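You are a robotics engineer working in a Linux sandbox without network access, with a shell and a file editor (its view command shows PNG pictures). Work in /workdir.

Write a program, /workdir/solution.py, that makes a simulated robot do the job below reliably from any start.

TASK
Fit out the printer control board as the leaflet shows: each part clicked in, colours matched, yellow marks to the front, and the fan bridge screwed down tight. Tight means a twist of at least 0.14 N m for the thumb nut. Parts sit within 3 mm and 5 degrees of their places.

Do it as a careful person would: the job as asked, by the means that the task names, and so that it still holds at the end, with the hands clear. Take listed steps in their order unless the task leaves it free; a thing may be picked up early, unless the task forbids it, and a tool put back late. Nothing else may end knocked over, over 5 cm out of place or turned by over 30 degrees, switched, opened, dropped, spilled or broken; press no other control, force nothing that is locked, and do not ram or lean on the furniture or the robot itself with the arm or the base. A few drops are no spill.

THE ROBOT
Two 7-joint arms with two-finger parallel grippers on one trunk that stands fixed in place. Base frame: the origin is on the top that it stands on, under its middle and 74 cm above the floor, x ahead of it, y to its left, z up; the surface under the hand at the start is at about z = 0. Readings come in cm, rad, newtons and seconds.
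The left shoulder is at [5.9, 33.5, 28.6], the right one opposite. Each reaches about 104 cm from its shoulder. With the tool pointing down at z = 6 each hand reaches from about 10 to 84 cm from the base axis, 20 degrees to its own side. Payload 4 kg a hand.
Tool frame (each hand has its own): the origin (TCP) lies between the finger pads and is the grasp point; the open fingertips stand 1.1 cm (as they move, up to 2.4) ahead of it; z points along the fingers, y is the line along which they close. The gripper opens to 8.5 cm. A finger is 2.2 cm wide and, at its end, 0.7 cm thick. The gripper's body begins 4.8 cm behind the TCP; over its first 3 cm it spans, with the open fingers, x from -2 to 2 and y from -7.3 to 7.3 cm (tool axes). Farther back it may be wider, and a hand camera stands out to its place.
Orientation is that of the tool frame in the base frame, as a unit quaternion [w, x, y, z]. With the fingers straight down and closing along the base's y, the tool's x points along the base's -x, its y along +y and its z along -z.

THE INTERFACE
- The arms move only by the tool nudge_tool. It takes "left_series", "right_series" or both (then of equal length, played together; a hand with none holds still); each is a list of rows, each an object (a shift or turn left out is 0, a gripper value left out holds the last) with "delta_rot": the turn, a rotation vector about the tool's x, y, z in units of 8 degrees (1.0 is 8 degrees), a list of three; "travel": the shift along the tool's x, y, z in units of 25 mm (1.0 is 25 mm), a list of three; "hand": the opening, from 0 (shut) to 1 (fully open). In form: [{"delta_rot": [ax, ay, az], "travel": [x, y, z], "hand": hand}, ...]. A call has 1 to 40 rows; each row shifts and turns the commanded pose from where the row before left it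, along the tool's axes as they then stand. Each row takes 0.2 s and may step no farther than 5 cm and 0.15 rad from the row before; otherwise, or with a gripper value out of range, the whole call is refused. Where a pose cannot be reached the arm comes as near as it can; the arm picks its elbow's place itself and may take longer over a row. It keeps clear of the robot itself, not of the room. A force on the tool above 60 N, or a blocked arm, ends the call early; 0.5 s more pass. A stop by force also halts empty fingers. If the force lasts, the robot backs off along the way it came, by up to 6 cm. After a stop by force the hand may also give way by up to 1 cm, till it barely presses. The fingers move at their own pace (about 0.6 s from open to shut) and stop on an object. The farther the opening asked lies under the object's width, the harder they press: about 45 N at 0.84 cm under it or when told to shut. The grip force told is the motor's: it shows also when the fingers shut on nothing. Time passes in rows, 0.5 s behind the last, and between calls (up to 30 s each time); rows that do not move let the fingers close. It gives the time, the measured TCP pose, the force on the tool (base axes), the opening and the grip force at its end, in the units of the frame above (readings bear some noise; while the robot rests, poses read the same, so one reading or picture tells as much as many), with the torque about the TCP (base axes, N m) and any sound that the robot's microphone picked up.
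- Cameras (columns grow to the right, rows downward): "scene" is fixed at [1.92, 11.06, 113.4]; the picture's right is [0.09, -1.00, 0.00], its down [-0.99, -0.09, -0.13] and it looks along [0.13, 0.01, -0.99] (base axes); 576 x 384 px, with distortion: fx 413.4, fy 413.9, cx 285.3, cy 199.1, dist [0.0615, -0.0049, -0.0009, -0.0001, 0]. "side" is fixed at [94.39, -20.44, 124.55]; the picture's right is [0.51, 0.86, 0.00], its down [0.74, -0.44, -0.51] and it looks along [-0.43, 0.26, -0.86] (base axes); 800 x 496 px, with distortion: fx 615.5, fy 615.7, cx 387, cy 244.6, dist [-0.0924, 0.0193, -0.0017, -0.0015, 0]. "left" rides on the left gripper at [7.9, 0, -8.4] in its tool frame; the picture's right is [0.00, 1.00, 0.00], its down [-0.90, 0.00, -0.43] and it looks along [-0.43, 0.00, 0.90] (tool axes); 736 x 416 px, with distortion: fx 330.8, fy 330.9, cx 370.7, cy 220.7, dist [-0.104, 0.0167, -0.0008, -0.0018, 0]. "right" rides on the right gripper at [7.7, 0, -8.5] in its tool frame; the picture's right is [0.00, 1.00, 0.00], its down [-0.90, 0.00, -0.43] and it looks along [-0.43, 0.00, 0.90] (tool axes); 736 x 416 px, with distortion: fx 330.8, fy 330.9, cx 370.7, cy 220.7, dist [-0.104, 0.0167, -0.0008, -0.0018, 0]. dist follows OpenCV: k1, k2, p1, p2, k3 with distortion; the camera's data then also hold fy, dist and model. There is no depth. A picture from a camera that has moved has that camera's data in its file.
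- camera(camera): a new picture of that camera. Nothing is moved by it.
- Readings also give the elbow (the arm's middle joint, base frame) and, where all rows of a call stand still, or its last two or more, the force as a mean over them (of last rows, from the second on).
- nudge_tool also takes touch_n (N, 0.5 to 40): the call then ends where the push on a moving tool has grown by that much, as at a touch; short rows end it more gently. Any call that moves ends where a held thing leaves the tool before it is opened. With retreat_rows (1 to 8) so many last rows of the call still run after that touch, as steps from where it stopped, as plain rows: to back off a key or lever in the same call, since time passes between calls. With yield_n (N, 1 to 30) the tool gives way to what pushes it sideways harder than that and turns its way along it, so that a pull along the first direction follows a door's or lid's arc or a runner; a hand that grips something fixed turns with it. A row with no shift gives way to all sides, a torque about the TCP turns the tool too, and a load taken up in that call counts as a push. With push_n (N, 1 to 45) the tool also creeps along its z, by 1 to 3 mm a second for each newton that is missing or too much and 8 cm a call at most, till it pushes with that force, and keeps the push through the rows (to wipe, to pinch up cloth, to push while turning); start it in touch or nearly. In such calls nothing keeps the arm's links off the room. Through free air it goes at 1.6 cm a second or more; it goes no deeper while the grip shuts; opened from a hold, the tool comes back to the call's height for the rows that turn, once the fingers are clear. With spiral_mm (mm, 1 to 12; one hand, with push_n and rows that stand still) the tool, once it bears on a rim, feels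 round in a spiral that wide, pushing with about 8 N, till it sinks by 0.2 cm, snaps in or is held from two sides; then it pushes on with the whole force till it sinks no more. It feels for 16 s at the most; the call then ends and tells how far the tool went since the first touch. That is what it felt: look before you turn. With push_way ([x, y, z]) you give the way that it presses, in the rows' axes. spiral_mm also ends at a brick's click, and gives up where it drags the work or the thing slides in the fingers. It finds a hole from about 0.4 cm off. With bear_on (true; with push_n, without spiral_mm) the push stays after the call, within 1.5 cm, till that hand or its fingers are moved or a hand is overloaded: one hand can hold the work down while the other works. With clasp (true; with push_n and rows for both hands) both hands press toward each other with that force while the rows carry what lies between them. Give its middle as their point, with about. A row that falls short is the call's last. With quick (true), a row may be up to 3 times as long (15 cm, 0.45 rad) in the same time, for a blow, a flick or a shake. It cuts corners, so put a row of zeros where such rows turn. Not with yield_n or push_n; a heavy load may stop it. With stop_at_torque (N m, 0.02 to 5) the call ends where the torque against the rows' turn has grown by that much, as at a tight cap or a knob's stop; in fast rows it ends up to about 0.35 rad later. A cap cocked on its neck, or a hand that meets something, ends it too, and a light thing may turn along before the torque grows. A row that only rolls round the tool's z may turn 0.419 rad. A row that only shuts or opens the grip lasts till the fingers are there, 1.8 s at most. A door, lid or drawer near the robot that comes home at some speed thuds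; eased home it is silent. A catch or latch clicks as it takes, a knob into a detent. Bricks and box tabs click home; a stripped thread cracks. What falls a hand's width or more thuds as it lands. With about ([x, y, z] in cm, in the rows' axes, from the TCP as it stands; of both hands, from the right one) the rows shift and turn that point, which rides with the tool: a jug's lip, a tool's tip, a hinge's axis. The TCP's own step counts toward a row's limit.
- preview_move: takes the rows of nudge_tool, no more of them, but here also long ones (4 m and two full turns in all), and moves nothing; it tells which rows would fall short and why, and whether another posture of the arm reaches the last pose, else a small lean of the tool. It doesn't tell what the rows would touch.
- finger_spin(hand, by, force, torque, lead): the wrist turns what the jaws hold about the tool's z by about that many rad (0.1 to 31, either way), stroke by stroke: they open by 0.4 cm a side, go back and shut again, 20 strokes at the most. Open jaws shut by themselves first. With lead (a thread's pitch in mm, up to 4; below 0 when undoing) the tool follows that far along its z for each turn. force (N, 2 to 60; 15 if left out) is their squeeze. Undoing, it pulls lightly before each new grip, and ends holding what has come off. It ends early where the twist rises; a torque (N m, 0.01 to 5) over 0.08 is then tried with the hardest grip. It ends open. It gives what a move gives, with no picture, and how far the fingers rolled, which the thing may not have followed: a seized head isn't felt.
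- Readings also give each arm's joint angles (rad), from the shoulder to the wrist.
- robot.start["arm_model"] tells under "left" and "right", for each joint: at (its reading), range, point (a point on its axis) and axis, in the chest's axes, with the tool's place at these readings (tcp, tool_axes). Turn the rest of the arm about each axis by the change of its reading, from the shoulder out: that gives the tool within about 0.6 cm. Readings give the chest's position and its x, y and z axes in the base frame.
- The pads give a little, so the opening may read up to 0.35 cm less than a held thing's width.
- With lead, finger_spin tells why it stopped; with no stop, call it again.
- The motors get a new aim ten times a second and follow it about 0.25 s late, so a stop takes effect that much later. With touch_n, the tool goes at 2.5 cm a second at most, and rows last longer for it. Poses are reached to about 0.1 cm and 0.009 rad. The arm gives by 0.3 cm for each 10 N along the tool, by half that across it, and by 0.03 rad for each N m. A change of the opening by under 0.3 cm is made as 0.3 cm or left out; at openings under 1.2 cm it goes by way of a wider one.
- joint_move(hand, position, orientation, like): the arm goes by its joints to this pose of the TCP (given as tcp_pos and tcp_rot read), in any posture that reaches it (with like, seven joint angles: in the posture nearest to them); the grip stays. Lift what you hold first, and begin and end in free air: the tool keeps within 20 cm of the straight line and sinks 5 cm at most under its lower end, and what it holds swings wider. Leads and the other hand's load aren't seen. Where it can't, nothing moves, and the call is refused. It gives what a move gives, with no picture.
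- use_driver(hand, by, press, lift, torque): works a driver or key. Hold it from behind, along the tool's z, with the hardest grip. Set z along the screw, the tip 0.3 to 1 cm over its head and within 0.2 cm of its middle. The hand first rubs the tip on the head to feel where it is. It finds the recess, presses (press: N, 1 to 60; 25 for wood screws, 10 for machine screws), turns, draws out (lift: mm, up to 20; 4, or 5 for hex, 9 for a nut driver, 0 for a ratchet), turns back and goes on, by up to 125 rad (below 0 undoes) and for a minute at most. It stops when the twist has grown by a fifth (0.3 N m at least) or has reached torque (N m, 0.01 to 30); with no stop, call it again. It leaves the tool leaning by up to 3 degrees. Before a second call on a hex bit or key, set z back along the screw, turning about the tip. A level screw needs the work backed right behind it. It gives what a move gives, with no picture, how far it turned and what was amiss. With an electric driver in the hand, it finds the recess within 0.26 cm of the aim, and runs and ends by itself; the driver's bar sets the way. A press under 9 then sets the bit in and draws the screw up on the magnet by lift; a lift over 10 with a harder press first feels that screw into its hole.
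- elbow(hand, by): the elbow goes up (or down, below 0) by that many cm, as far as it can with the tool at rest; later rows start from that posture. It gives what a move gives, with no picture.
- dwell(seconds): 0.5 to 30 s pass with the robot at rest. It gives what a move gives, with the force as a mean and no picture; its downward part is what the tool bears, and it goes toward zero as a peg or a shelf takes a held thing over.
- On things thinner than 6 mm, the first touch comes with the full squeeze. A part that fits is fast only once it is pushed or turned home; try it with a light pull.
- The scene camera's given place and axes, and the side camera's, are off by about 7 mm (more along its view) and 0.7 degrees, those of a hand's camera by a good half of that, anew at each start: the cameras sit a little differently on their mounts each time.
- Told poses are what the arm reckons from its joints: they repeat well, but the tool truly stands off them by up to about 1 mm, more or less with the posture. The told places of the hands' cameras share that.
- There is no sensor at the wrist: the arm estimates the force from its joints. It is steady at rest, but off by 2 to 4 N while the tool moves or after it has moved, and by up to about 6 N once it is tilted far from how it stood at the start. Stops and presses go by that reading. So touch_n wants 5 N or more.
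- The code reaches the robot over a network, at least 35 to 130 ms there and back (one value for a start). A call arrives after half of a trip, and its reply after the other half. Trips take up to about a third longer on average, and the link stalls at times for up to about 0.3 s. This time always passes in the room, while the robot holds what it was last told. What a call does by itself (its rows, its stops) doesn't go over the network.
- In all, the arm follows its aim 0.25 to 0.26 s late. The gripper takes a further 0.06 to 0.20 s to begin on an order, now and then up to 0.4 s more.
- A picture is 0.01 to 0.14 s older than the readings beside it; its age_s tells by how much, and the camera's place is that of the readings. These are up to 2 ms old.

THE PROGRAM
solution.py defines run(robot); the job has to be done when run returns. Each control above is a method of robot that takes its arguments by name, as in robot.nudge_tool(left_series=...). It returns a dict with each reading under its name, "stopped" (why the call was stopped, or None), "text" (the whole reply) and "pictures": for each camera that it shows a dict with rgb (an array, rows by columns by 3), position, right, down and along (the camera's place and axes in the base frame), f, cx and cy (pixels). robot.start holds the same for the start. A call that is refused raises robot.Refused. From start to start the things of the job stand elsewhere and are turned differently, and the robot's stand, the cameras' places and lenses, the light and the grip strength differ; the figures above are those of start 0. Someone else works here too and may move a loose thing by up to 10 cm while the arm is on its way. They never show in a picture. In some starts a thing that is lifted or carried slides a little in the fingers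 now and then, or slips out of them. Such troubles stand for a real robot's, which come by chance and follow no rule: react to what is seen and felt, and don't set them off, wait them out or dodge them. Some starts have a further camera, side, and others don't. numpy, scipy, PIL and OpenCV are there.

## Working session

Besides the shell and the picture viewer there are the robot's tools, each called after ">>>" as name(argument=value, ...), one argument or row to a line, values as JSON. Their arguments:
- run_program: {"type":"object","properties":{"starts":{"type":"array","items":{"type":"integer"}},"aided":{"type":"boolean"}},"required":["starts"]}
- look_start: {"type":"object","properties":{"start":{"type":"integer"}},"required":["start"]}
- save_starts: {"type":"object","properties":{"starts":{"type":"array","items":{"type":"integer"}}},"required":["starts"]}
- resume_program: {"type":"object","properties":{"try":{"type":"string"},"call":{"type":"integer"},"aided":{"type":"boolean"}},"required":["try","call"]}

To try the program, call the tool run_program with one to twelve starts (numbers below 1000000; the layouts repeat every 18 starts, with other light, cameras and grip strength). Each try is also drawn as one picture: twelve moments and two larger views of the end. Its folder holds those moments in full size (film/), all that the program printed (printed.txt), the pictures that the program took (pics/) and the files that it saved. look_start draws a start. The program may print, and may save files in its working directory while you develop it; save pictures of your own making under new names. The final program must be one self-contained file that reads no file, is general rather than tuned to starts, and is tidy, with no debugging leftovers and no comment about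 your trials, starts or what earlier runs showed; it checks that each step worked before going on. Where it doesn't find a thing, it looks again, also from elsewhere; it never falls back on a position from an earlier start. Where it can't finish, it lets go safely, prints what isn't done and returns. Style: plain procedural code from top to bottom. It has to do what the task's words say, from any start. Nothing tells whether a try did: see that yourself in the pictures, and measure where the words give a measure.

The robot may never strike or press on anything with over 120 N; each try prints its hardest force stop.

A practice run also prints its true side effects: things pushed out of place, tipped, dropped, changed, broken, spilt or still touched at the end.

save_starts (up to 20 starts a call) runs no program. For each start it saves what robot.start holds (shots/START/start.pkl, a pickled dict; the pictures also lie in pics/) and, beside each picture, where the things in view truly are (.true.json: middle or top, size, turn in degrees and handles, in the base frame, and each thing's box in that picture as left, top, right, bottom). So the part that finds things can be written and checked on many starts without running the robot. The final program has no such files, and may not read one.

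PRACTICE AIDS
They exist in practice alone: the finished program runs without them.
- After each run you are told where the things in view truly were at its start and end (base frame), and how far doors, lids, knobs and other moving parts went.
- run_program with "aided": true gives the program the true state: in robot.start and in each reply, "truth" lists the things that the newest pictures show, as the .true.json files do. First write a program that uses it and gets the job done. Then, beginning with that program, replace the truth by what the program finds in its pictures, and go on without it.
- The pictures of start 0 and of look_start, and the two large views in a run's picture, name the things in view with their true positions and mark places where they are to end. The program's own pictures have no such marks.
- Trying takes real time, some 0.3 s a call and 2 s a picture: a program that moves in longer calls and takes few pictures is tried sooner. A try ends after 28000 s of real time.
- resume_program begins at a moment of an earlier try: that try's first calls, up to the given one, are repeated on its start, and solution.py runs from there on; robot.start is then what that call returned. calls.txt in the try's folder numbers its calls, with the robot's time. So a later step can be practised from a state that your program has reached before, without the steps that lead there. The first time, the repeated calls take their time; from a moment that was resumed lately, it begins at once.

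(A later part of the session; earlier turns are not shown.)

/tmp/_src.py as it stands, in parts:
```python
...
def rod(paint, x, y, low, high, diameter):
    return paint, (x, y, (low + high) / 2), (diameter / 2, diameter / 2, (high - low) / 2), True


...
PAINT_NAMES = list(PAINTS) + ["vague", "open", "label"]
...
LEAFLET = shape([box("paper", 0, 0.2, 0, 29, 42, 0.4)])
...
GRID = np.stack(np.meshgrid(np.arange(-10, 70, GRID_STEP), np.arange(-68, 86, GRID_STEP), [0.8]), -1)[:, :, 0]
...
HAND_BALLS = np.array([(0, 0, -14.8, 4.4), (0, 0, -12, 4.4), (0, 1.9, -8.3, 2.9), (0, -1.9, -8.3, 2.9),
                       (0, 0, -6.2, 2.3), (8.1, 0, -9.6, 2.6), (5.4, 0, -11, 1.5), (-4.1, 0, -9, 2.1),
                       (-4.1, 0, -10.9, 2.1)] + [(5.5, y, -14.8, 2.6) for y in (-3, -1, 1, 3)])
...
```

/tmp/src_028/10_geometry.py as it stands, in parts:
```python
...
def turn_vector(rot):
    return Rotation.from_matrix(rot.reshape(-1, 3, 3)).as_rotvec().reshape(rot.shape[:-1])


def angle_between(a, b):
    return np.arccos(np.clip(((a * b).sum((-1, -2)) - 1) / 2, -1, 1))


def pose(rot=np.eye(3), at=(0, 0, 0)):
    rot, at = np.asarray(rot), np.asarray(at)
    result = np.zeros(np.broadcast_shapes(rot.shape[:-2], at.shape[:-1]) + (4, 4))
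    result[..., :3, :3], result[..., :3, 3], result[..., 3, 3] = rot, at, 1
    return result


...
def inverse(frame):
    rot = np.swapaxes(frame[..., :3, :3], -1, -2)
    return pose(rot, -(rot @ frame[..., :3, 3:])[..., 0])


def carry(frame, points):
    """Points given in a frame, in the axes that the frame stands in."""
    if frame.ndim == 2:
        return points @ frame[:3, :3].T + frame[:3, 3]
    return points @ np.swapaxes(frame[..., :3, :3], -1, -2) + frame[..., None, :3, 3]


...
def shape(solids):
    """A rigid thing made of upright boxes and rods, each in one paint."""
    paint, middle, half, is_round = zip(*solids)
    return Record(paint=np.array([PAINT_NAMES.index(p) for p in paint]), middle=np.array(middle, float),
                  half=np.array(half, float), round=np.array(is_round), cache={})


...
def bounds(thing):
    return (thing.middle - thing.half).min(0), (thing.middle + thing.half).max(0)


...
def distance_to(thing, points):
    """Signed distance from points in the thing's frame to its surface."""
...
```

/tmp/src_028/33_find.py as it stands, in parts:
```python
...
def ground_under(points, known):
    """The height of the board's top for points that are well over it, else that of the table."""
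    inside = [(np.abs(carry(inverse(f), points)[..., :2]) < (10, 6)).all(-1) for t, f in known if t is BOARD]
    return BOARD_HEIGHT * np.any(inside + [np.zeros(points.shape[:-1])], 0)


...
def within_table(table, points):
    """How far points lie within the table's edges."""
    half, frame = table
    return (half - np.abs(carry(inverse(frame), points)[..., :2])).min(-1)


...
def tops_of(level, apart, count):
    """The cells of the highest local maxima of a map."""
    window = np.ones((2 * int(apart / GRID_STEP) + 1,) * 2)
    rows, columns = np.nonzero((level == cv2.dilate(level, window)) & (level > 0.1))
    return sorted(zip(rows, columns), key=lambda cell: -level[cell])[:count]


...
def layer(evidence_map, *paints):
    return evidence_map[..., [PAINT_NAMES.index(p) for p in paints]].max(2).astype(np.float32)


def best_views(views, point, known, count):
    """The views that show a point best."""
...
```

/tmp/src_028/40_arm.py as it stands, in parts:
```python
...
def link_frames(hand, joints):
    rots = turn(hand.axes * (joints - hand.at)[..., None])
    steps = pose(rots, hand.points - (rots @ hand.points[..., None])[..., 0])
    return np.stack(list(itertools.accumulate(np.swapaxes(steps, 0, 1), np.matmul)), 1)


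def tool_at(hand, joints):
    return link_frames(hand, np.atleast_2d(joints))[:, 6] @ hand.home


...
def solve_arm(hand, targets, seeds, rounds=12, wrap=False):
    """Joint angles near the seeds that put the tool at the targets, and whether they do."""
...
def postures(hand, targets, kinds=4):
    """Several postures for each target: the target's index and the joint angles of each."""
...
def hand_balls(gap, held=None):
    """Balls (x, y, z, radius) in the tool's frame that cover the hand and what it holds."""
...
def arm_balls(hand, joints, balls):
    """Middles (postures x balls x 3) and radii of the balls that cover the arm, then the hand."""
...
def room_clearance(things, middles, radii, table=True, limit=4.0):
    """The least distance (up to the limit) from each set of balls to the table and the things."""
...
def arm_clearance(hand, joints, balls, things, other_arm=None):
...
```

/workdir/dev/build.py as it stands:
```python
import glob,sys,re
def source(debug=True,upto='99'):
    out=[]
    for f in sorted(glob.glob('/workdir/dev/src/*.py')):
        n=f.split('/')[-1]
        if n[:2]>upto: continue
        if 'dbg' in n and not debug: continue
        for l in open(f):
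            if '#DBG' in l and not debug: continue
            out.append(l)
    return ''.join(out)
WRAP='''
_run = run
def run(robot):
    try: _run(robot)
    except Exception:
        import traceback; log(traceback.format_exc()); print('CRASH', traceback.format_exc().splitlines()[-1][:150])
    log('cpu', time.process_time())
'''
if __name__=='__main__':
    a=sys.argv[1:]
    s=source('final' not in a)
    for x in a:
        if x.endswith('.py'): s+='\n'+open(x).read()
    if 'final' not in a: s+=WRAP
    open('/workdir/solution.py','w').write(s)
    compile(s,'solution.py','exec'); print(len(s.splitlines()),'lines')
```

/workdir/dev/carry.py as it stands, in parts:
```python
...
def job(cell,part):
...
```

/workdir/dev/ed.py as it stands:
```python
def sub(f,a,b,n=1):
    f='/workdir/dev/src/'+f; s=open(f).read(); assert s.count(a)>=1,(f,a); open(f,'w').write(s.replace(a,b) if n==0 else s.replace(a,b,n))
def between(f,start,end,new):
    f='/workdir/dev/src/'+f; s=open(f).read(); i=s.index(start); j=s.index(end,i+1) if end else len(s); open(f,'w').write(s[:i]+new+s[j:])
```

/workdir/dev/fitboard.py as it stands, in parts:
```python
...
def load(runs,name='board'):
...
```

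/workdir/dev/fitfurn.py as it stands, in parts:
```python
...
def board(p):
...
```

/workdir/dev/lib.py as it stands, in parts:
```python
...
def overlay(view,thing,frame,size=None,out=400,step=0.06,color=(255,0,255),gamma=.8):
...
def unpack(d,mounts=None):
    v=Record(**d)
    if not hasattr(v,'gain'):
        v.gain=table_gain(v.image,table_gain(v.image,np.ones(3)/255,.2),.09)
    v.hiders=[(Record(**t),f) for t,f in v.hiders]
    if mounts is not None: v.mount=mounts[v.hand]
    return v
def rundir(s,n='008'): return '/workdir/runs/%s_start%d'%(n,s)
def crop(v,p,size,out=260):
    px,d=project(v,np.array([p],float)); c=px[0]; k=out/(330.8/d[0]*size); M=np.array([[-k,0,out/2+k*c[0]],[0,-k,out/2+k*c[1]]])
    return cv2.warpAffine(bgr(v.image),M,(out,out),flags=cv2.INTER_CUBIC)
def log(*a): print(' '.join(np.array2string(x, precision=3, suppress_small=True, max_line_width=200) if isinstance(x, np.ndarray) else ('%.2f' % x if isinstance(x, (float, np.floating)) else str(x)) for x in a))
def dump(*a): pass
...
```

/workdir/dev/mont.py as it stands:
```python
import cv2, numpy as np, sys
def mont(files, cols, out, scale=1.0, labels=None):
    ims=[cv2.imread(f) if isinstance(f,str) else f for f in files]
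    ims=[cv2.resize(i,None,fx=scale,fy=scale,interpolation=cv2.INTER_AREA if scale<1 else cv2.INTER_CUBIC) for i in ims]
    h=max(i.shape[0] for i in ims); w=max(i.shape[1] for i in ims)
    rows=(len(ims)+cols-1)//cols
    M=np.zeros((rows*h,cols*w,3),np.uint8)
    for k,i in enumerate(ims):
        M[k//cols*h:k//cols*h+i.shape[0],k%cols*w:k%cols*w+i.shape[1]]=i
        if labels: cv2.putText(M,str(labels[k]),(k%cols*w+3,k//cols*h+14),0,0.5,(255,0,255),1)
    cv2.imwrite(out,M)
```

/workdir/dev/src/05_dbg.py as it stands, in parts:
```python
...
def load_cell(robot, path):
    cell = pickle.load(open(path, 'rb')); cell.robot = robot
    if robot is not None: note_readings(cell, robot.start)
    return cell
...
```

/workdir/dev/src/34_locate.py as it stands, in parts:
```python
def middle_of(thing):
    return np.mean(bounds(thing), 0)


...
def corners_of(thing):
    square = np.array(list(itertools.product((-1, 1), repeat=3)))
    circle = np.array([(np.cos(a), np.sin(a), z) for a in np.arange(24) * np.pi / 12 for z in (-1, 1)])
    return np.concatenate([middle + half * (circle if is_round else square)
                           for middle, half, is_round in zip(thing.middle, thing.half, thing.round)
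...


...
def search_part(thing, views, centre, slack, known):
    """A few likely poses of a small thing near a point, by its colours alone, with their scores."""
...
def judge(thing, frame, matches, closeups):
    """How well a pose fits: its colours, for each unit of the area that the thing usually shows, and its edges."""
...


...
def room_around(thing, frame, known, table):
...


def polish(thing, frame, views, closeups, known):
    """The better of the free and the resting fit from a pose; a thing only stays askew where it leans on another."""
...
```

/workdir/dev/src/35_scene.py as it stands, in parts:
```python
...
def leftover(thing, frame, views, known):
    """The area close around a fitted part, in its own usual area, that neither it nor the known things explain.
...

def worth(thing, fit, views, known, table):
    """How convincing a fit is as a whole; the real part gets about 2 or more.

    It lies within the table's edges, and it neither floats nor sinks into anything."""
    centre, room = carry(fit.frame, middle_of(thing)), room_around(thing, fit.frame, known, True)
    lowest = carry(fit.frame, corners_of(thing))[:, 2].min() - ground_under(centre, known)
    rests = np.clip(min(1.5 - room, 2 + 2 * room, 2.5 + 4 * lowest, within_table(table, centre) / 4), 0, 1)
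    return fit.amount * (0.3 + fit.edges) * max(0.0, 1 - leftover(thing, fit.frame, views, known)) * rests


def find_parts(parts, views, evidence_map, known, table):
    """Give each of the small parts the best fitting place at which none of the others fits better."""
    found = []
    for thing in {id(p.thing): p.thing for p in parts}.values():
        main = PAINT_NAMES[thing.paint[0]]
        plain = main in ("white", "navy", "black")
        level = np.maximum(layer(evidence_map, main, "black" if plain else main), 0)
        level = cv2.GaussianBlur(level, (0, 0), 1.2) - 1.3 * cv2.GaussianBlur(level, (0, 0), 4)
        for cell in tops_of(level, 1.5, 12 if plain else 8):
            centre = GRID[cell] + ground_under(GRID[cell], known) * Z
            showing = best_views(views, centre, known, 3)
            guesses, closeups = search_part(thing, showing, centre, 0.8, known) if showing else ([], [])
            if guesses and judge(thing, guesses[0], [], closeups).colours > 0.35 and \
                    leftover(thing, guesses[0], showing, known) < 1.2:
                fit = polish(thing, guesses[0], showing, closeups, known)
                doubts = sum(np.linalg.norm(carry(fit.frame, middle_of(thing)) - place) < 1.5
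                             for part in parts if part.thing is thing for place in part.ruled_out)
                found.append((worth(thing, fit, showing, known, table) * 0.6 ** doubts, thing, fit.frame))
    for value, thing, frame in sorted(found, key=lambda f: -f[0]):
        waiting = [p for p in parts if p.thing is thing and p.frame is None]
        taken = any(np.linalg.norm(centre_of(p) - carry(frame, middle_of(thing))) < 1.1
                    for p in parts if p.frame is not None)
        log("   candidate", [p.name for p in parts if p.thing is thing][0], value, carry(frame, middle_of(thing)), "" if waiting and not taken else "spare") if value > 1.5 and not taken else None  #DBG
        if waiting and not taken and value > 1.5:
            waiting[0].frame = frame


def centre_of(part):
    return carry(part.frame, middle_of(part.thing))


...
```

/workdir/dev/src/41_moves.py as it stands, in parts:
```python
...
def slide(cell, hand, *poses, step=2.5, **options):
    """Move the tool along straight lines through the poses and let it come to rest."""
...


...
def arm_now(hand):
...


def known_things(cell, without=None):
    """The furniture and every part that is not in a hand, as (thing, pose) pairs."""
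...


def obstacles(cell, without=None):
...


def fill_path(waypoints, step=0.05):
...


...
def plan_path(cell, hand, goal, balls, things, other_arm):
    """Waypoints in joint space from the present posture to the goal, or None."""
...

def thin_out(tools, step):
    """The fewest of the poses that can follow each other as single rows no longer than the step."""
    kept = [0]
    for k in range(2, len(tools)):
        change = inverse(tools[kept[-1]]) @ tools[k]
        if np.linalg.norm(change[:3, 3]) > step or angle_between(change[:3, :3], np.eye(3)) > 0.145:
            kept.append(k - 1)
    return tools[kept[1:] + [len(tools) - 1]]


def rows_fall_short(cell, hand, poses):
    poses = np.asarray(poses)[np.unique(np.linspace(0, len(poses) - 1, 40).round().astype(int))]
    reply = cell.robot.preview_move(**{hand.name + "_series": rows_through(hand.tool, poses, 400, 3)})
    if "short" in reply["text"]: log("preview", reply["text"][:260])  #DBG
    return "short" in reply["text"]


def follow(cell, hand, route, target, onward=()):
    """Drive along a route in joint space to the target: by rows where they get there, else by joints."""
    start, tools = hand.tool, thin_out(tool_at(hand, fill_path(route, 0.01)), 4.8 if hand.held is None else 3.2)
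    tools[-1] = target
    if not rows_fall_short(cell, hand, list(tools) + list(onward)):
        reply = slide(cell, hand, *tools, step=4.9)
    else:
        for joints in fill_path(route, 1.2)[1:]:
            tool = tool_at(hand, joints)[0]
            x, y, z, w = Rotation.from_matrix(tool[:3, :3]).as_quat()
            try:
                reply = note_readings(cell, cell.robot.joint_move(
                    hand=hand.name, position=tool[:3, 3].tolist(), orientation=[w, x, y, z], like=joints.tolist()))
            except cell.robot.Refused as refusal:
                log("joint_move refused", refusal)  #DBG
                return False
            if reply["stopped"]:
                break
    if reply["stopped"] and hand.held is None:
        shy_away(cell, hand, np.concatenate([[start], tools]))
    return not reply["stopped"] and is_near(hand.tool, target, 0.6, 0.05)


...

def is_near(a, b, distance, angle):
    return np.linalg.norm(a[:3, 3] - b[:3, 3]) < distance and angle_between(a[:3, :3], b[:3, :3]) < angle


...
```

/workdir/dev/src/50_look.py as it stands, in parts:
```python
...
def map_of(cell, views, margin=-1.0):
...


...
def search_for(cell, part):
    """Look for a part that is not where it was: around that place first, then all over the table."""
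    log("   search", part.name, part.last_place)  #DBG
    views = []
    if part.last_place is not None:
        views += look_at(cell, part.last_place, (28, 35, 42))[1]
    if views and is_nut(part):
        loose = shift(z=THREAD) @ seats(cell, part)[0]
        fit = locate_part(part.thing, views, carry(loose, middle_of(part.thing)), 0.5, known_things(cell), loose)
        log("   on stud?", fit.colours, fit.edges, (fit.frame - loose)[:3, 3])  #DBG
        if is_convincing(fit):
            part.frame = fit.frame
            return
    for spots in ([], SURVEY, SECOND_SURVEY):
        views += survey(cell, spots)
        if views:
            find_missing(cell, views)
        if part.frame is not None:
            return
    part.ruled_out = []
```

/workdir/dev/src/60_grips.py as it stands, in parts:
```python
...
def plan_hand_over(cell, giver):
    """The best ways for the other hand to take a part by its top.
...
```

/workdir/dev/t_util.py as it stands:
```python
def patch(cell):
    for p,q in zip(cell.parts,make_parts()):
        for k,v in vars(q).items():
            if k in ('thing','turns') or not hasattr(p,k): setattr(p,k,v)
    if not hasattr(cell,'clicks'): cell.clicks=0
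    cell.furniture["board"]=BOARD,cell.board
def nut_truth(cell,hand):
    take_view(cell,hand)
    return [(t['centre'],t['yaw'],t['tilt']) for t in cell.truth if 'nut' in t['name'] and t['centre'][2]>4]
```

```bash
cd /workdir/dev; export OMP_NUM_THREADS=1 PYTHONPATH=.:$PYTHONPATH; sed -n 1,60p lib.py | cut -c1-200; cat phantom.py | head -40; cat > /tmp/a.py <<'E'
from lib import *
for run,n in (('028_start158','after_0'),('028_start163','after_11'),('028_start157','after_14')):
    c=load_cell(None,'/workdir/runs/%s/%s.pkl'%(run,n))
    print(run,[(np.round(bounds(t)[0],1).tolist(),np.round(bounds(t)[1],1).tolist()) for t,f in c.clutter][-3:])
c=load_cell(None,'/workdir/runs/028_start158/studied.pkl')
h=c.hands[1]; j=np.array([0.063, 1.593, -1.627, 1.834, 0.182, -0.887, 0.682])
m,r=arm_balls(h,j,HAND_BALLS)
for k in range(19):
    print(k,m[0,k].round(1),r[k],round(float(distance_to(LEAFLET,carry(inverse(c.furniture['leaflet'][1]),m[0,k][None]))[0]-r[k]),1))
E
python3 /tmp/a.py
```

```text
import sys,pickle,time,json,glob,os
sys.path.insert(0,'/workdir/dev')
from build import source
open('/tmp/_src.py','w').write(source())
exec(compile(source(),'/tmp/_src.py','exec'))
from mont import mont
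np.set_printoptions(precision=3,suppress=True,linewidth=170)
def Rq(q): return Rotation.from_quat([q[1],q[2],q[3],q[0]]).as_matrix()
def bgr(im): return np.ascontiguousarray((im if im.dtype==np.uint8 else (np.clip(im,0,1)*255).astype(np.uint8))[:,:,::-1])
def overlay(view,thing,frame,size=None,out=400,step=0.06,color=(255,0,255),gamma=.8):
    cam=camera_pose(view); eye=cam[:3,3]
    s,pl,_=edge_points(thing,carry(inverse(frame),eye),step)
    P=carry(frame,thing.middle[s]+thing.half[s]*pl)
    vis=paint_along(thing,frame,eye,unit(P-eye),view.hiders)[0]>np.linalg.norm(P-eye,axis=1)-.03
    px,d=project(view,P); ok=in_picture(view,px,d,-20); px,vis=(px[ok],vis[ok]) if ok.any() else (px,vis)
    c=(px.min(0)+px.max(0))/2; w=size or (px.max(0)-px.min(0)).max()*1.35+10
    k=out/w; M=np.array([[-k,0,out/2+k*c[0]],[0,-k,out/2+k*c[1]]])
    im=cv2.warpAffine(bgr((view.image/255.)**gamma),M,(out,out),flags=cv2.INTER_CUBIC)
    for u in px[vis]@M[:,:2].T+M[:,2]:
        if 0<=u[0]<out-1 and 0<=u[1]<out-1: im[int(round(u[1])),int(round(u[0]))]=color
    return im
def load_dump(path):
    out=[]
    with open(path if path.endswith('.pkl') else path+'/dump.pkl','rb') as f:
        while True:
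            try: out.append(pickle.load(f))
            except EOFError: break
    return out
def unpack(d,mounts=None):
    v=Record(**d)
    if not hasattr(v,'gain'):
        v.gain=table_gain(v.image,table_gain(v.image,np.ones(3)/255,.2),.09)
    v.hiders=[(Record(**t),f) for t,f in v.hiders]
    if mounts is not None: v.mount=mounts[v.hand]
    return v
def rundir(s,n='008'): return '/workdir/runs/%s_start%d'%(n,s)
def crop(v,p,size,out=260):
    px,d=project(v,np.array([p],float)); c=px[0]; k=out/(330.8/d[0]*size); M=np.array([[-k,0,out/2+k*c[0]],[0,-k,out/2+k*c[1]]])
    return cv2.warpAffine(bgr(v.image),M,(out,out),flags=cv2.INTER_CUBIC)
def log(*a): print(' '.join(np.array2string(x, precision=3, suppress_small=True, max_line_width=200) if isinstance(x, np.ndarray) else ('%.2f' % x if isinstance(x, (float, np.floating)) else str(x)) f
def dump(*a): pass
def load_views(s,n='008',mounts=None):
    hands=[Record(name=h,mount=np.zeros(6) if mounts is None else mounts[k].copy()) for k,h in enumerate(('left','right'))]
    V=[unpack(d,{h.name:h.mount for h in hands}) for nm,c,d in load_dump(rundir(s,n)) if nm=='view']
    if not hasattr(V[0],'tool'):
        for h in hands:
            d=np.array([inverse(v.read)@v.told for v in V if v.hand==h.name]); h.camera=pose(Rotation.from_matrix(d[:,:3,:3]).mean().as_matrix(),np.median(d[:,:3,3],0))
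            for v in V:
                if v.hand==h.name: v.tool=v.told@inverse(h.camera); v.hiders=[(finger_shape(v.gap),v.tool)]
    return hands,V
def yaw_of(F): return np.arctan2(F[1,0],F[0,0])/DEG
def kind_shape(n):
    w=n.split()
    if 'driver' in n: return driver_shape(w[0])
    if 'relay' in n: return relay_shape()
    if 'processor' in n: return processor_shape()
    if 'fuse' in n: return fuse_shape(w[0])
    if 'terminal' in n: return terminal_shape(w[0],2.03 if w[0]=='green' else 1.51)
    if 'spacer' in n: return spacer_shape()
    if 'nut' in n: return nut_shape()
from lib import *
import lib,copy; lib.log=lambda *a: None
exec(open('t_util.py').read())
IM=[]
def label(im,t): cv2.putText(im,t,(3,14),0,.45,(0,255,255),1); return im
for s in map(int,sys.argv[1:]):
    c0=load_cell(None,rundir(s,'026')+'/studied.pkl'); M={h.name:h.mount for h in c0.hands}
    V=[]
    with open(rundir(s,'026')+'/dump.pkl','rb') as f:
        while True:
            try: nm,c,d=pickle.load(f)
            except EOFError: break
            if nm=='view' and (d['tag'] in('board','left spacer') or c<40): V.append(unpack(d,M))
    sets=[('studied',[v for v in V if v.tag=='board'][:2]),('studied',[v for v in V if v.tag=='board'][3:5]),('studied',[v for v in V if v.tag=='survey']),('after_9',[v for v in V if v.tag=='left spacer'][:2])]
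    for name,vs in sets[2:]:
        cell=load_cell(None,rundir(s,'026')+'/%s.pkl'%name); patch(cell); known=known_things(cell); m=map_of(cell,vs); out=[]
        w0=worth; rec=[]
        def w(thing,fit,views,known):
            v=w0(thing,fit,views,known); c=carry(fit.frame,middle_of(thing)); rec.append((v,c,'in %.0f room %.1f c%.1f e%.1f'%(within_table(cell.table,c),room_around(thing,fit.frame,known,True),fit.colours,fit.edges))); v>2 and IM.append(label(overlay(views[0],thing,fit.frame,size=90,out=200),'%d %s %.1f'%(s,p.name[:8],v))); return v
        lib.worth=w
        for p in make_parts():
            if p.name in('fan bridge','right spacer','right thumb nut'): continue
            rec.clear(); find_parts([p],vs,m,known)
            out+=['%s %.1f %s %s'%(p.name[:10],v,q.round().astype(int),t) for v,q,t in rec if v>2.0]
        lib.worth=w0
        print(s,name,vs[0].tag if vs else None,'; '.join(out),flush=True)
mont(IM,7,'/workdir/viz/ph_%s.png'%sys.argv[1],1)
028_start158 [([45.0, 16.0, 0.0], [53.0, 24.0, 29.9]), ([32.0, 11.2, 0.0], [40.0, 19.2, 35.6])]
028_start163 [([22.8, 80.2, 0.0], [27.2, 84.8, 6.8]), ([30.2, 80.2, 0.0], [36.2, 83.2, 8.3]), ([26.2, 15.5, 0.0], [34.2, 23.5, 18.3])]
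028_start157 [([30.2, 71.2, 0.0], [36.2, 77.2, 6.8]), ([22.8, 80.2, 0.0], [27.2, 83.2, 6.8]), ([30.2, 80.2, 0.0], [36.2, 83.2, 5.3])]
0 [  6.  -33.5  28.6] 7.0 29.0
1 [ 11.1 -33.2  28.5] 6.3 25.0
2 [ 16.1 -32.9  28.4] 6.3 20.4
3 [ 21.2 -32.6  28.2] 6.3 16.0
4 [ 26.2 -32.3  28.1] 6.3 11.9
5 [ 31.3 -32.6  28.7] 6.0 9.2
6 [ 36.7 -32.3  28.5] 6.0 6.7
7 [ 42.2 -31.9  28.4] 6.0 6.3
8 [ 48.1 -31.5  28.3] 7.2 7.2
9 [ 46.4 -26.5  28.7] 5.6 4.1
10 [ 44.8 -21.7  29.1] 5.6 0.0
11 [ 43.4 -17.6  29.5] 4.9 -1.2
12 [ 42.1 -13.7  29.8] 4.9 0.2
13 [40.8 -9.9 30.1] 4.9 3.3
14 [39.5 -6.  30.5] 4.9 6.9
15 [38.1 -1.8 30.8] 5.9 9.6
16 [40.2  1.6 31.6] 5.2 11.9
17 [42.4  5.1 32.3] 4.4 14.3
18 [44.6  8.6 33. ] 4.4 15.9
```

```bash
cd /workdir/dev; export OMP_NUM_THREADS=1 PYTHONPATH=.:$PYTHONPATH; cat > /tmp/b.py <<'E'
from lib import *
import lib
from scipy.optimize import least_squares
c=load_cell(None,rundir(158,'028')+'/studied.pkl'); M={h.name:h.mount for h in c.hands}
last=None
with open(rundir(158,'028')+'/dump.pkl','rb') as f:
    while True:
        nm,t,d=pickle.load(f)
        if t>220: break
        if nm=='view': last=unpack(d,M)
        else: fit=d
def recover(h,tool,rods):
    elbow=rods[1][1][:3,3]
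    idx,js=postures(h,tool[None],12)
    best=None
    for j0 in js:
        def e(j):
            fr=link_frames(h,j[None])[0]; T=fr[6]@h.home
            return np.r_[T[:3,3]-tool[:3,3],30*turn_vector(T[:3,:3]@tool[:3,:3].T),carry(fr[3],h.points[3])-elbow]
        r=least_squares(e,j0); print('  ',r.cost.round(3),r.x)
        if best is None or r.cost<best.cost-0.01: best=r
    return best.x
L,R=c.hands
L.tool=last.tool; R.tool=last.hiders[1][1]
L.joints=recover(L,L.tool,last.hiders[2:4]); R.joints=recover(R,R.tool,last.hiders[4:7])
p=c.parts[0]; L.held=p; p.in_hand=inverse(L.tool)@fit['frame']; L.gap=1.36; R.gap=3.7
print(L.joints,R.joints)
frame,tool,width,giving,taking=plan_hand_over(c,L)[0]
print(giving,taking)
L.joints=giving; L.tool=tool_at(L,giving)[0]
balls,things=hand_balls(R.gap),obstacles(c)
route=plan_path(c,R,taking,balls,things,arm_now(L)); print(route)
path=fill_path(route,0.01); tools=thin_out(tool_at(R,path),4.8)
j=R.joints.copy()
full=tool_at(R,path)
for k,T in enumerate(tools):
    j,ok=solve_arm(R,T[None],j[None],3); j=j[0]
    i=np.linalg.norm((full-T).reshape(-1,16),axis=1).argmin()
    if k%3==1: print(k,T[:3,3].round(1),path[i].round(2),j.round(2),arm_clearance(R,np.array([path[i],j]),balls,things).round(1))
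E
python3 /tmp/b.py 2>&1 | tail -50
```

```text
   0.002 [ 0.492  0.437  0.161  2.108 -0.117  0.601 -2.69 ]
   0.002 [ 0.492  0.437  0.161  2.108 -0.117  0.601 -2.69 ]
   0.002 [ 0.492  0.437  0.161  2.108 -0.117  0.601 -2.69 ]
   0.002 [ 0.492  0.437  0.161  2.108 -0.117  0.601  3.593]
   0.002 [ 0.492  0.437  0.161  2.108 -0.117  0.601 -2.69 ]
   0.002 [ 0.492  0.437  0.161  2.108 -0.117  0.601 -2.69 ]
   0.002 [ 0.492  0.437  0.161  2.108 -0.117  0.601 -2.69 ]
   0.002 [ 0.492  0.437  0.161  2.108 -0.117  0.601 -2.69 ]
   0.002 [ 0.492  0.437  0.161  2.108 -0.117  0.601  3.593]
   0.002 [ 0.492  0.437  0.161  2.108 -0.117  0.601 -2.69 ]
   0.002 [ 0.492  0.437  0.161  2.108 -0.117  0.601  3.593]
   0.002 [ 0.492  0.437  0.161  2.108 -0.117  0.601 -2.69 ]
   0.0 [ 0.237  0.632 -0.722  0.84   0.414  1.781  2.38 ]
   0.0 [ 0.237  0.632 -0.722  0.84   0.414  1.781  2.38 ]
   0.0 [ 0.237  0.632 -0.722  0.84   0.414  1.781  2.38 ]
   0.0 [ 0.237  0.632 -0.722  0.84   0.414  1.781  2.38 ]
   0.0 [ 0.237  0.632 -0.722  0.84   0.414  1.781  2.38 ]
   0.0 [ 0.237  0.632 -0.722  0.84   0.414  1.781  2.38 ]
   0.0 [ 0.237  0.632 -0.722  0.84   0.414  1.781  2.38 ]
   0.0 [ 0.237  0.632 -0.722  0.84   0.414  1.781  2.38 ]
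   0.0 [ 0.237  0.632 -0.722  0.84   0.414  1.781  2.38 ]
   0.0 [ 0.237  0.632 -0.722  0.84   0.414  1.781  2.38 ]
   0.0 [ 0.237  0.632 -0.722  0.84   0.414  1.781  2.38 ]
   0.0 [ 0.237  0.632 -0.725  0.841  3.556 -1.781 -0.764]
[ 0.492  0.437  0.161  2.108 -0.117  0.601 -2.69 ] [ 0.237  0.632 -0.722  0.84   0.414  1.781  2.38 ]
   hand-over plan bite [0.91 0.91 0.91] w [1.2  1.2  0.92] [5.698 5.698 5.678] 25 [42.655 25.87  19.041] tip z [0.    0.25  0.765] jaw [ 0. -1.  0.]
[-0.726  1.362 -0.761  1.261 -0.355  1.816  2.288] [ 0.606  1.297 -0.506  2.229  0.227 -1.79  -0.982]
[[ 0.237  0.632 -0.722  0.84   0.414  1.781  2.38 ]
 [-0.148  0.716 -1.128  0.892  0.482  0.177  0.519]
 [ 0.527  1.246 -0.627  2.435  0.219 -1.888 -0.857]
 [ 0.606  1.297 -0.506  2.229  0.227 -1.79  -0.982]]
1 [55.9 -3.4 38.9] [ 0.2   0.64 -0.77  0.85  0.42  1.61  2.18] [ 0.22  0.63 -0.7   0.85  0.38  1.6   2.2 ] [4. 4.]
4 [62.   0.5 41.1] [ 0.13  0.65 -0.83  0.85  0.43  1.35  1.88] [ 0.18  0.62 -0.68  0.86  0.31  1.33  1.94] [4. 4.]
7 [67.6  3.5 45.4] [ 0.07  0.67 -0.9   0.86  0.44  1.09  1.58] [ 0.15  0.62 -0.66  0.87  0.23  1.07  1.68] [4. 4.]
10 [72.6  5.2 51.4] [ 0.01  0.68 -0.96  0.87  0.45  0.84  1.28] [ 0.1   0.61 -0.66  0.88  0.13  0.8   1.44] [4. 4.]
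13 [76.5  5.1 58.7] [-0.05  0.69 -1.03  0.88  0.46  0.58  0.99] [ 0.05  0.61 -0.68  0.89 -0.    0.55  1.24] [4. 4.]
16 [79.   3.1 66.9] [-0.11  0.71 -1.09  0.89  0.48  0.32  0.69] [-0.03  0.62 -0.77  0.89 -0.17  0.3   1.11] [4. 4.]
19 [78.6  6.7 66.7] [-0.1   0.76 -1.09  1.01  0.46  0.02  0.41] [-0.09  0.75 -1.07  1.01 -0.28  0.02  1.13] [4. 4.]
22 [74.2 15.5 57. ] [ 0.    0.83 -1.02  1.23  0.42 -0.28  0.21] [-0.07  1.   -1.38  1.23 -0.19 -0.26  1.14] [4. 4.]
25 [67.3 21.6 47. ] [ 0.1   0.91 -0.94  1.47  0.38 -0.59  0.01] [-0.01  1.29 -1.58  1.46 -0.05 -0.51  1.04] [4. 4.]
28 [58.3 24.6 36.9] [ 0.21  1.   -0.86  1.72  0.34 -0.93 -0.22] [ 0.05  1.6  -1.69  1.71  0.09 -0.75  0.91] [ 4.  -0.2]
31 [48.1 23.3 27.6] [ 0.34  1.1  -0.77  2.    0.29 -1.31 -0.47] [ 0.11  1.91 -1.72  2.    0.21 -1.01  0.76] [ 4.  -3.9]
34 [38.  17.  20.5] [ 0.48  1.21 -0.66  2.34  0.24 -1.76 -0.77] [ 0.14  2.2  -1.69  2.33  0.32 -1.32  0.64] [ 4.  -2.8]
```

```bash
cd /workdir/dev; export OMP_NUM_THREADS=1 PYTHONPATH=.:$PYTHONPATH; cat > /tmp/c.py <<'E'
from lib import *
import lib
c=load_cell(None,rundir(157,'028')+'/after_6.pkl'); M={h.name:h.mount for h in c.hands}
V=[]
with open(rundir(157,'028')+'/dump.pkl','rb') as f:
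    while True:
        nm,t,d=pickle.load(f)
        if t>1096: break
        if nm=='view' and t>995: V.append(unpack(d,M))
pickle.dump((c,V),open('/tmp/c157.pkl','wb'))
known=known_things(c); P=np.array([17.7,20.6,0.8]); p=c.parts[7]
m=map_of(c,V); level=np.maximum(layer(m,'blue','blue'),0); level=cv2.GaussianBlur(level,(0,0),1.2)-1.3*cv2.GaussianBlur(level,(0,0),4)
print([(GRID[k][:2].tolist(),round(float(level[k]),2)) for k in tops_of(level,1.5,12)])
sh=best_views(V,P,known,3)
g,cl=search_part(p.thing,sh,P,0.8,known)
print(judge(p.thing,g[0],[],cl).colours,leftover(p.thing,g[0],sh,known))
fit=polish(p.thing,g[0],sh,cl,known)
print(fit.frame,carry(fit.frame,middle_of(p.thing)),fit.colours,fit.edges,fit.amount,'left',leftover(p.thing,fit.frame,sh,known),'room',room_around(p.thing,fit.frame,known,True),'low',carry(fit.frame,corners_of(p.thing))[:,2].min(),worth(p.thing,fit,sh,known,c.table))
mont([crop(v,P,8) for v in best_views(V,P,known,6)]+[overlay(v,p.thing,fit.frame,size=60,out=260) for v in sh],6,'/workdir/viz/a.png',1)
E
python3 /tmp/c.py
```

```text
[([17.5, 20.5], 0.75)]
1.4086340746635426 2.285562926033047
[[ 0.446  0.895  0.022 17.28 ]
 [ 0.086 -0.068  0.994 19.608]
 [ 0.891 -0.442 -0.107  1.008]
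 [ 0.     0.     0.     1.   ]] [17.288 19.936  0.973] 0.8253618882050416 0.45599027517626955 1.5882378427963812 left 2.080201286518993 room -0.037785241852786644 low -0.0941035358316833 0.0
```

View /workdir/viz/a.png

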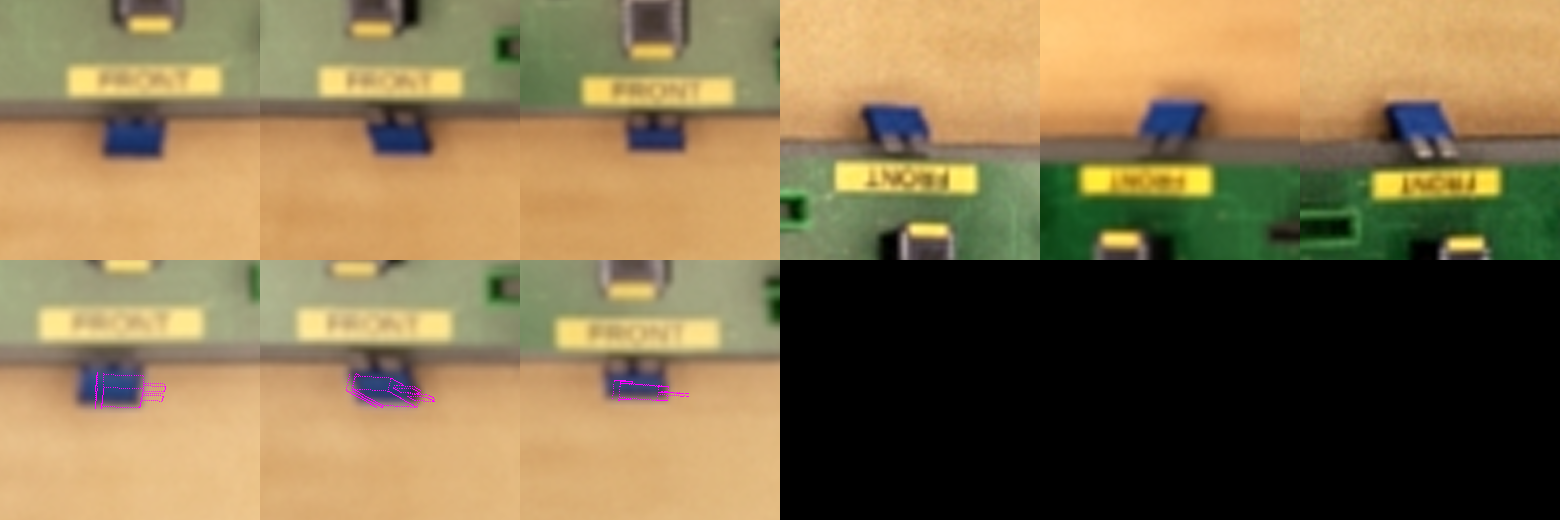

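```bash
cd /workdir/dev; export OMP_NUM_THREADS=1 PYTHONPATH=.:$PYTHONPATH; grep -h "stopped" ../runs/02[5-8]_*/log.txt | sed -E "s/.*'stopped': //; s/row [0-9]+ \((left|right) hand\)//; s/[0-9]+/N/g" | cut -c1-110 | sort | uniq -c | sort -rn | head; cat > /tmp/e.py <<'E'
from ed import sub,between
between('41_moves.py','def thin_out','def rows_fall_short','''def thin_out(tools, step):
    """The indices of the fewest poses that can follow each other as single rows no longer than the step."""
    kept = [0]
    for k in range(2, len(tools)):
        change = inverse(tools[kept[-1]]) @ tools[k]
        if np.linalg.norm(change[:3, 3]) > step or angle_between(change[:3, :3], np.eye(3)) > 0.145:
            kept.append(k - 1)
    return kept[1:] + [len(tools) - 1]


def elbow_strays(cell, hand, planned, tools):
    """Whether the arm, which picks its own elbow's place on rows, would come closer to something than planned."""
    real = list(itertools.accumulate(tools, lambda joints, tool: solve_arm(hand, tool[None], joints[None], 3)[0][0],
                                     initial=hand.joints))
    room = [arm_clearance(hand, np.array(path), HAND_BALLS[:1], obstacles(cell)) for path in (planned, real[1:])]
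    if (room[1] < room[0] - 1).any(): log("      elbow strays", hand.name, room[0].min(), room[1].min(), np.abs(real[-1] - planned[-1]).max())  #DBG
    return (room[1] < room[0] - 1).any()


''')
sub('41_moves.py','''    """Drive along a route in joint space to the target: by rows where they get there, else by joints."""
    start, tools = hand.tool, thin_out(tool_at(hand, fill_path(route, 0.01)), 4.8 if hand.held is None else 3.2)
    tools[-1] = target
    if not rows_fall_short(cell, hand, list(tools) + list(onward)):
''','''    """Drive along a route in joint space to the target: by rows where they get there safely, else by joints."""
    path = fill_path(route, 0.01)
    path = path[thin_out(tool_at(hand, path), 4.8 if hand.held is None else 3.2)]
    start, tools = hand.tool, np.r_[tool_at(hand, path)[:-1], [target]]
    if not elbow_strays(cell, hand, path, tools) and not rows_fall_short(cell, hand, list(tools) + list(onward)):
''')
between('41_moves.py','''    if reply["stopped"] and hand.held is None:
        shy_away''','def is_near','''    if "force" in str(reply["stopped"]) or "blocked" in str(reply["stopped"]):
        shy_away(cell, hand, np.r_[[start], tools], "force" in reply["stopped"])
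    return not reply["stopped"] and is_near(hand.tool, target, 0.6, 0.05)


def shy_away(cell, hand, tools, with_hand):
    """After meeting something on the way: go back a bit. What a hand has met in the open is avoided from now on."""
    stop = np.linalg.norm(tools[:, :3, 3] - hand.tool[:3, 3], axis=1).argmin()
    ahead = carry(tools[min(stop + 1, len(tools) - 1)], -5 * Z)
    if with_hand and room_clearance(known_things(cell), ahead[None, None] * [1, 1, 0], np.zeros(1), False, 12.0) > 10:
        cell.clutter.append((shape([rod("vague", *ahead[:2], 0, ahead[2], 8)]), pose()))
    slide(cell, hand, *tools[max(stop - 4, 0):max(stop, 1)][::-1])


''')
between('35_scene.py','def worth','def centre_of','''def worth(thing, fit, views, known, table):
    """How convincing a fit is as a whole; the real part mostly gets 2 or more.

    It lies within the table's edges, and it neither floats nor sinks into anything."""
    centre, room = carry(fit.frame, middle_of(thing)), room_around(thing, fit.frame, known, True)
    lowest = carry(fit.frame, corners_of(thing))[:, 2].min() - ground_under(centre, known)
    rests = np.clip(min(1.5 - room, 2 + 2 * room, 2.5 + 4 * lowest), 0.1, 1)
    return fit.amount * (0.3 + fit.edges) * max(0.1, 1 - leftover(thing, fit.frame, views, known)) * rests * \\
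        np.clip(within_table(table, centre) / 4, 0, 1)


def find_parts(parts, views, evidence_map, known, table, eager=False):
    """Give each of the small parts the best fitting place at which none of the others fits better.

    An eager search makes do with a poor fit, for a close look to decide."""
    found = []
    for thing in {id(p.thing): p.thing for p in parts}.values():
        main = PAINT_NAMES[thing.paint[0]]
        plain = main in ("white", "navy", "black")
        level = np.maximum(layer(evidence_map, main, "black" if plain else main), 0)
        level = cv2.GaussianBlur(level, (0, 0), 1.2) - 1.3 * cv2.GaussianBlur(level, (0, 0), 4)
        for cell in tops_of(level, 1.5, 12 if plain else 8):
            centre = GRID[cell] + ground_under(GRID[cell], known) * Z
            showing = best_views(views, centre, known, 6 if eager else 3)
            guesses, closeups = search_part(thing, showing, centre, 0.8, known) if showing else ([], [])
            if guesses and judge(thing, guesses[0], [], closeups).colours > (0.1 if eager else 0.35) and \\
                    (eager or leftover(thing, guesses[0], showing, known) < 1.2):
                fit = polish(thing, guesses[0], showing, closeups, known)
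                doubts = sum(np.linalg.norm(carry(fit.frame, middle_of(thing)) - place) < 1.5
                             for part in parts if part.thing is thing for place in part.ruled_out)
                found.append((worth(thing, fit, showing, known, table) * 0.5 ** doubts, thing, fit.frame))
    for value, thing, frame in sorted(found, key=lambda f: -f[0]):
        waiting = [p for p in parts if p.thing is thing and p.frame is None]
        taken = any(np.linalg.norm(centre_of(p) - carry(frame, middle_of(thing))) < 1.1
                    for p in parts if p.frame is not None)
        log("   candidate", [p.name for p in parts if p.thing is thing][0], value, carry(frame, middle_of(thing)), "" if waiting and not taken else "spare") if value > (0 if eager else 1.5) and not taken else None  #DBG
        if waiting and not taken and value > (0 if eager else 1.5):
            waiting[0].frame = frame


''')
sub('50_look.py','''            return
    part.ruled_out = []
''','''            return
    if part.name != "fan bridge":
        find_parts([part], views, map_of(cell, views), known_things(cell), cell.table, eager=True)
''')
E
python3 /tmp/e.py; cat > /tmp/c2.py <<'E'
from lib import *
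c,V=pickle.load(open('/tmp/c157.pkl','rb'))
t=time.time()
find_parts([c.parts[7]],V,map_of(c,V),known_things(c),c.table,eager=True); print(c.parts[7].frame,time.time()-t)
E
python3 /tmp/c2.py; cat >> /tmp/b.py <<'E'
path=path[thin_out(tool_at(R,path),4.8)]; t=time.time(); print(elbow_strays(c,R,path,tool_at(R,path)),time.time()-t)
E
sed -i 's/^path=fill_path(route,0.01); tools=.*/path=fill_path(route,0.01); tools=[]/' /tmp/b.py; python3 /tmp/b.py | tail -2
```

```text
    216 "stopped in : the force on the tool changed by as much as was asked; the commanded pose now lies on the row's 
     82 'the twist at the wrist rose to the torque asked for', 'fingers rolled': N.N, 'strokes': N}
     57 'stopped in : it sank and bears again, or is held from two sides; the commanded pose is now the measured one',
     11 'stopped in : the held thing left the tool; the commanded pose is now the measured one'}
      5 'the twist at the wrist rose to the torque asked for', 'stops so far': 'N, the hardest at N N', 'fingers rolle
      4 'stopped in : the held thing left the tool; the commanded pose is now the measured one', 'heard': 'thud'}
      3 'the twist at the wrist rose to the torque asked for', 'strokes': N}
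      3 'stopped in : the held thing left the tool; the commanded pose is now the measured one', 'hardest press of bas
      2 'stopped in : the force on the tool passed its limit at N N (the readings are from after the stop); the comman
      1 'stopped in : the held thing left the tool; the commanded pose is now the measured one', 'heard': 'thud', 'sto
   candidate blue fuse 0.28 [17.724 20.463  0.209] 
[[ 0.006 -0.058 -0.998 18.053]
 [ 1.     0.     0.006 20.461]
 [ 0.    -0.998  0.058  0.19 ]
 [ 0.     0.     0.     1.   ]] 4.834850072860718
      elbow strays right 3.89 -4.53 1.40
True 0.13565659523010254
```

```bash
cd /workdir/runs; grep -l "passed its limit" 02[5-8]_*/log.txt; grep -l "hardest press" 02*/log.txt; grep -B4 -A2 "passed its limit" 02[5-8]_*/log.txt | cut -c1-260 | head -20; for d in 028_*; do echo $d $(grep -c joint_move $d/calls.txt) $(grep -c "joint_move refused" $d/log.txt) $(grep -c "no route" $d/log.txt); done; grep -h "joint_move refused" 02*/log.txt | cut -c1-220 | head -5
```

```text
026_start145/log.txt
020_start122/log.txt
022_start122/log.txt
023_start122/log.txt
028_start158/log.txt
026_start145/log.txt-[ 850|1918]    looked left 2 [27.22 21.3   0.63] tilt 7.14 colours 0.59 edges 0.94
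026_start145/log.txt-[ 850|1928]    NO PICK
026_start145/log.txt-[ 850|2004]    shove plan 150 [(5.8, 'left', [0.4, 20.0], True), (5.5, 'right', [0.4, 20.0], True)]
026_start145/log.txt-[ 880|2021]       push 6 {} sank 0.42 [0.  1.3 0.6]
026_start145/log.txt:[ 883|2023]    reply {'stopped': 'stopped in row 15 (left hand): the force on the tool passed its limit at 60 N (the readings are from after the stop); the commanded pose is now the measured one', 'stops so far': '1, the hardest at 60 N'}
026_start145/log.txt-[ 883|2023]    shoved to [27.32 26.19  0.63] True
026_start145/log.txt-[ 885|2025]    reply {'stops so far': '1, the hardest at 60 N'}
--
026_start145/log.txt-[1163|2579]    reply {'stops so far': '1, the hardest at 60 N'}
026_start145/log.txt-[1166|2582]    reply {'stops so far': '1, the hardest at 60 N'}
026_start145/log.txt-[1167|2583]    reply {'stops so far': '1, the hardest at 60 N'}
026_start145/log.txt-[1167|2583]       push 6 {} sank 0.36 [0.6 1.  1.3]
026_start145/log.txt:[1172|2587]    reply {'stopped': 'stopped in row 20 (left hand): the force on the tool passed its limit at 65 N (the readings are from after the stop); the commanded pose is now the measured one', 'stops so far': '2, the hardest at 65 N'}
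026_start145/log.txt-[1172|2587]    shoved to [27.24 27.14  0.84] True
026_start145/log.txt-[1173|2588]    reply {'stops so far': '2, the hardest at 65 N'}
028_start155 0 0 1
028_start156 0 0 2
028_start157 0 0 1
028_start158 14 0 15
028_start159 0 0 0
028_start160 0 0 3
028_start161 0 0 2
028_start162 0 0 1
028_start163 0 0 13
[ 127| 180] joint_move refused it found no way there; nothing moved
```

```bash
cd /workdir/runs; grep -c joint_move 0*/calls.txt | grep -v ":0" | tr '\n' ' '; echo; grep -B1 joint_move 028_start158/calls.txt | head -20; cat ../dev/carry.py | cut -c1-220
```

```text
002_start0/calls.txt:7 003_start0/calls.txt:40 005_start0/calls.txt:39 005_start18/calls.txt:39 014_start91/calls.txt:20 014_start92/calls.txt:4 019_start121/calls.txt:4 019_start130/calls.txt:5 027_start152/calls.txt:1 028_start158/calls.txt:14 
712 1381.9 s preview_move
713 1383.0 s joint_move
714 1384.0 s joint_move
715 1385.1 s joint_move
716 1386.5 s joint_move
717 1388.9 s joint_move
718 1391.2 s joint_move
--
3648 6421.4 s preview_move
3649 6424.5 s joint_move
3650 6426.9 s joint_move
--
4466 7722.9 s preview_move
4467 7726.6 s joint_move
4468 7730.2 s joint_move
4469 7733.9 s joint_move
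4470 7737.5 s joint_move
4471 7741.1 s joint_move
4472 7744.1 s joint_move
# offline: plans whole jobs and records the paths along which parts are carried
from lib import *
import lib; lib.log=lambda *a: None; lib.rows_fall_short=lambda *a: False
exec(open('t_util.py').read())
PATHS=[]
def fake_follow(cell,hand,route,target,onward=()):
    if hand.held is not None:
        P=tool_at(hand,fill_path(route,0.02))[:,:3,3]; PATHS.append((hand.held.name,hand.name,P,np.abs(np.diff(route,axis=0)).max(1).sum()))
    hand.joints=route[-1]; hand.tool=target; return True
lib.follow=fake_follow
def put(hand,target):
    j,ok=solve_arm(hand,target[None],hand.joints[None]); hand.joints=j[0]; hand.tool=target
def job(cell,part):
    for attempt in range(3):
        for hand,posture,tool,width,opening in plan_pick(cell,part,None):
            target=part.frame@tool; hand.gap=opening
            if go(cell,hand,posture,target@shift(z=-3),onward=[target]): break
        else: return 'N'
        hand.held,part.in_hand,hand.gap=part,inverse(tool),width-0.1
        put(hand,shift(z=4)@target)
        if not len(ways_to_seat(cell,hand).grip):
            giver,taker=hand,other_of(cell,hand)
            for frame,tool,width,giving,taking in plan_hand_over(cell,giver):
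                if go(cell,giver,giving,frame@inverse(part.in_hand)):
                    taker.gap=width+2.5
                    if go(cell,taker,taking,frame@tool@WATCHING,onward=[frame@tool],may_shoo=False): break
            else:
                ways=[w for w in resting_ways(part.thing) if inverse(part.in_hand)[:3,2]@w>np.cos(58*DEG)]
                hand.held=None
                if not ways: return '?'
                way=min(ways,key=lambda w:-abs(w[2]) if is_reversible(part.thing) else w[2])
                part.frame=squared_up(part.thing,pose(turn_onto(way,-Z),open_spots(cell,0.,1)[0]+(corners_of(part.thing)@way).max()*Z)); continue
            put(taker,frame@tool); giver.held=None; put(giver,giver.tool@shift(z=-5)); hand=taker
            hand.held,part.in_hand,hand.gap=part,inverse(tool),width-0.1
        ok=carry_to_seat(cell,hand) is not None; hand.held=None; put(hand,shift(z=3)@hand.tool)
        return '.' if ok else 'X'
    return 'L'
if __name__=='__main__':
    out={}
    for s in map(int,sys.argv[2:]):
        cell=load_cell(None,rundir(s,'026')+'/studied.pkl'); patch(cell); cell.setbacks=0; cell.random=np.random.default_rng(0); PATHS.clear(); o=''; t0=time.time()
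        for part in cell.parts:
            o+=job(cell,part) if part.frame is not None else '-'; part.frame=cell.board@part.place; part.fitted=True
        L=np.concatenate([np.linalg.norm(np.diff(p[2],axis=0),axis=1) for p in PATHS]); P=np.concatenate([p[2][1:] for p in PATHS]); e=within_table(cell.table,P)
        print(s,s%18,o,'n %d len %4.0f joint %3.0f | above15 %4.0f above25 %4.0f | edge<15 %3.0f edge<8 %3.0f | margin<z %3.0f'%(len(PATHS),L.sum(),sum(p[3] for p in PATHS),L[P[:,2]>15].sum(),L[P[:,2]>25].sum(),L[e<15].s
        out[s]=(list(PATHS),cell.table,cell.board,cell.furniture)
    pickle.dump(out,open('/tmp/carry_%s.pkl'%sys.argv[1],'wb'))
```

```bash
cd /workdir/dev; export OMP_NUM_THREADS=1 PYTHONPATH=.:$PYTHONPATH; cat > /tmp/strays.py <<'E'
from carry import *
import carry as C, lib
N=[0]; OUT=[]
def f(cell,hand,route,target,onward=()):
    path=fill_path(route,0.01); path=path[thin_out(tool_at(hand,path),4.8 if hand.held is None else 3.2)]; tools=np.r_[tool_at(hand,path)[:-1],[target]]
    real=np.array(list(itertools.accumulate(tools, lambda joints, tool: solve_arm(hand, tool[None], joints[None], 3)[0][0], initial=hand.joints))[1:])
    room=[arm_clearance(hand,p,HAND_BALLS[:1],obstacles(cell)) for p in (path,real)]
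    N[0]+=1; bad=(room[1]<room[0]-1).any()
    if bad: OUT.append('%s%s %.1f/%.1f d%.1f'%(hand.name[0],'H' if hand.held else '',room[0].min(),room[1].min(),np.abs(real-path).max()))
    assert bad==elbow_strays(cell,hand,path,tools)
    hand.joints=route[-1] if bad else real[-1]; hand.tool=target; return True
lib.follow=f
for s in map(int,sys.argv[1:]):
    cell=load_cell(None,rundir(s,'028')+'/studied.pkl'); patch(cell); cell.setbacks=0; o=''; N[0]=0; OUT.clear()
    for part in cell.parts:
        o+=job(cell,part) if part.frame is not None else '-'; part.frame=cell.board@part.place; part.fitted=True
    print(s,o,N[0],OUT,flush=True)
E
(timeout 170 python3 /tmp/strays.py 158 156 > /tmp/s1 2>&1 &) ; timeout 170 python3 /tmp/strays.py 157 155; sleep 5; cat /tmp/s1
```

```text
157 .......-....... 61 ['r 3.2/1.9 d0.2', 'rH 4.0/-2.8 d2.4']
158 ............... 61 ['rH 4.0/-6.4 d2.7']
```

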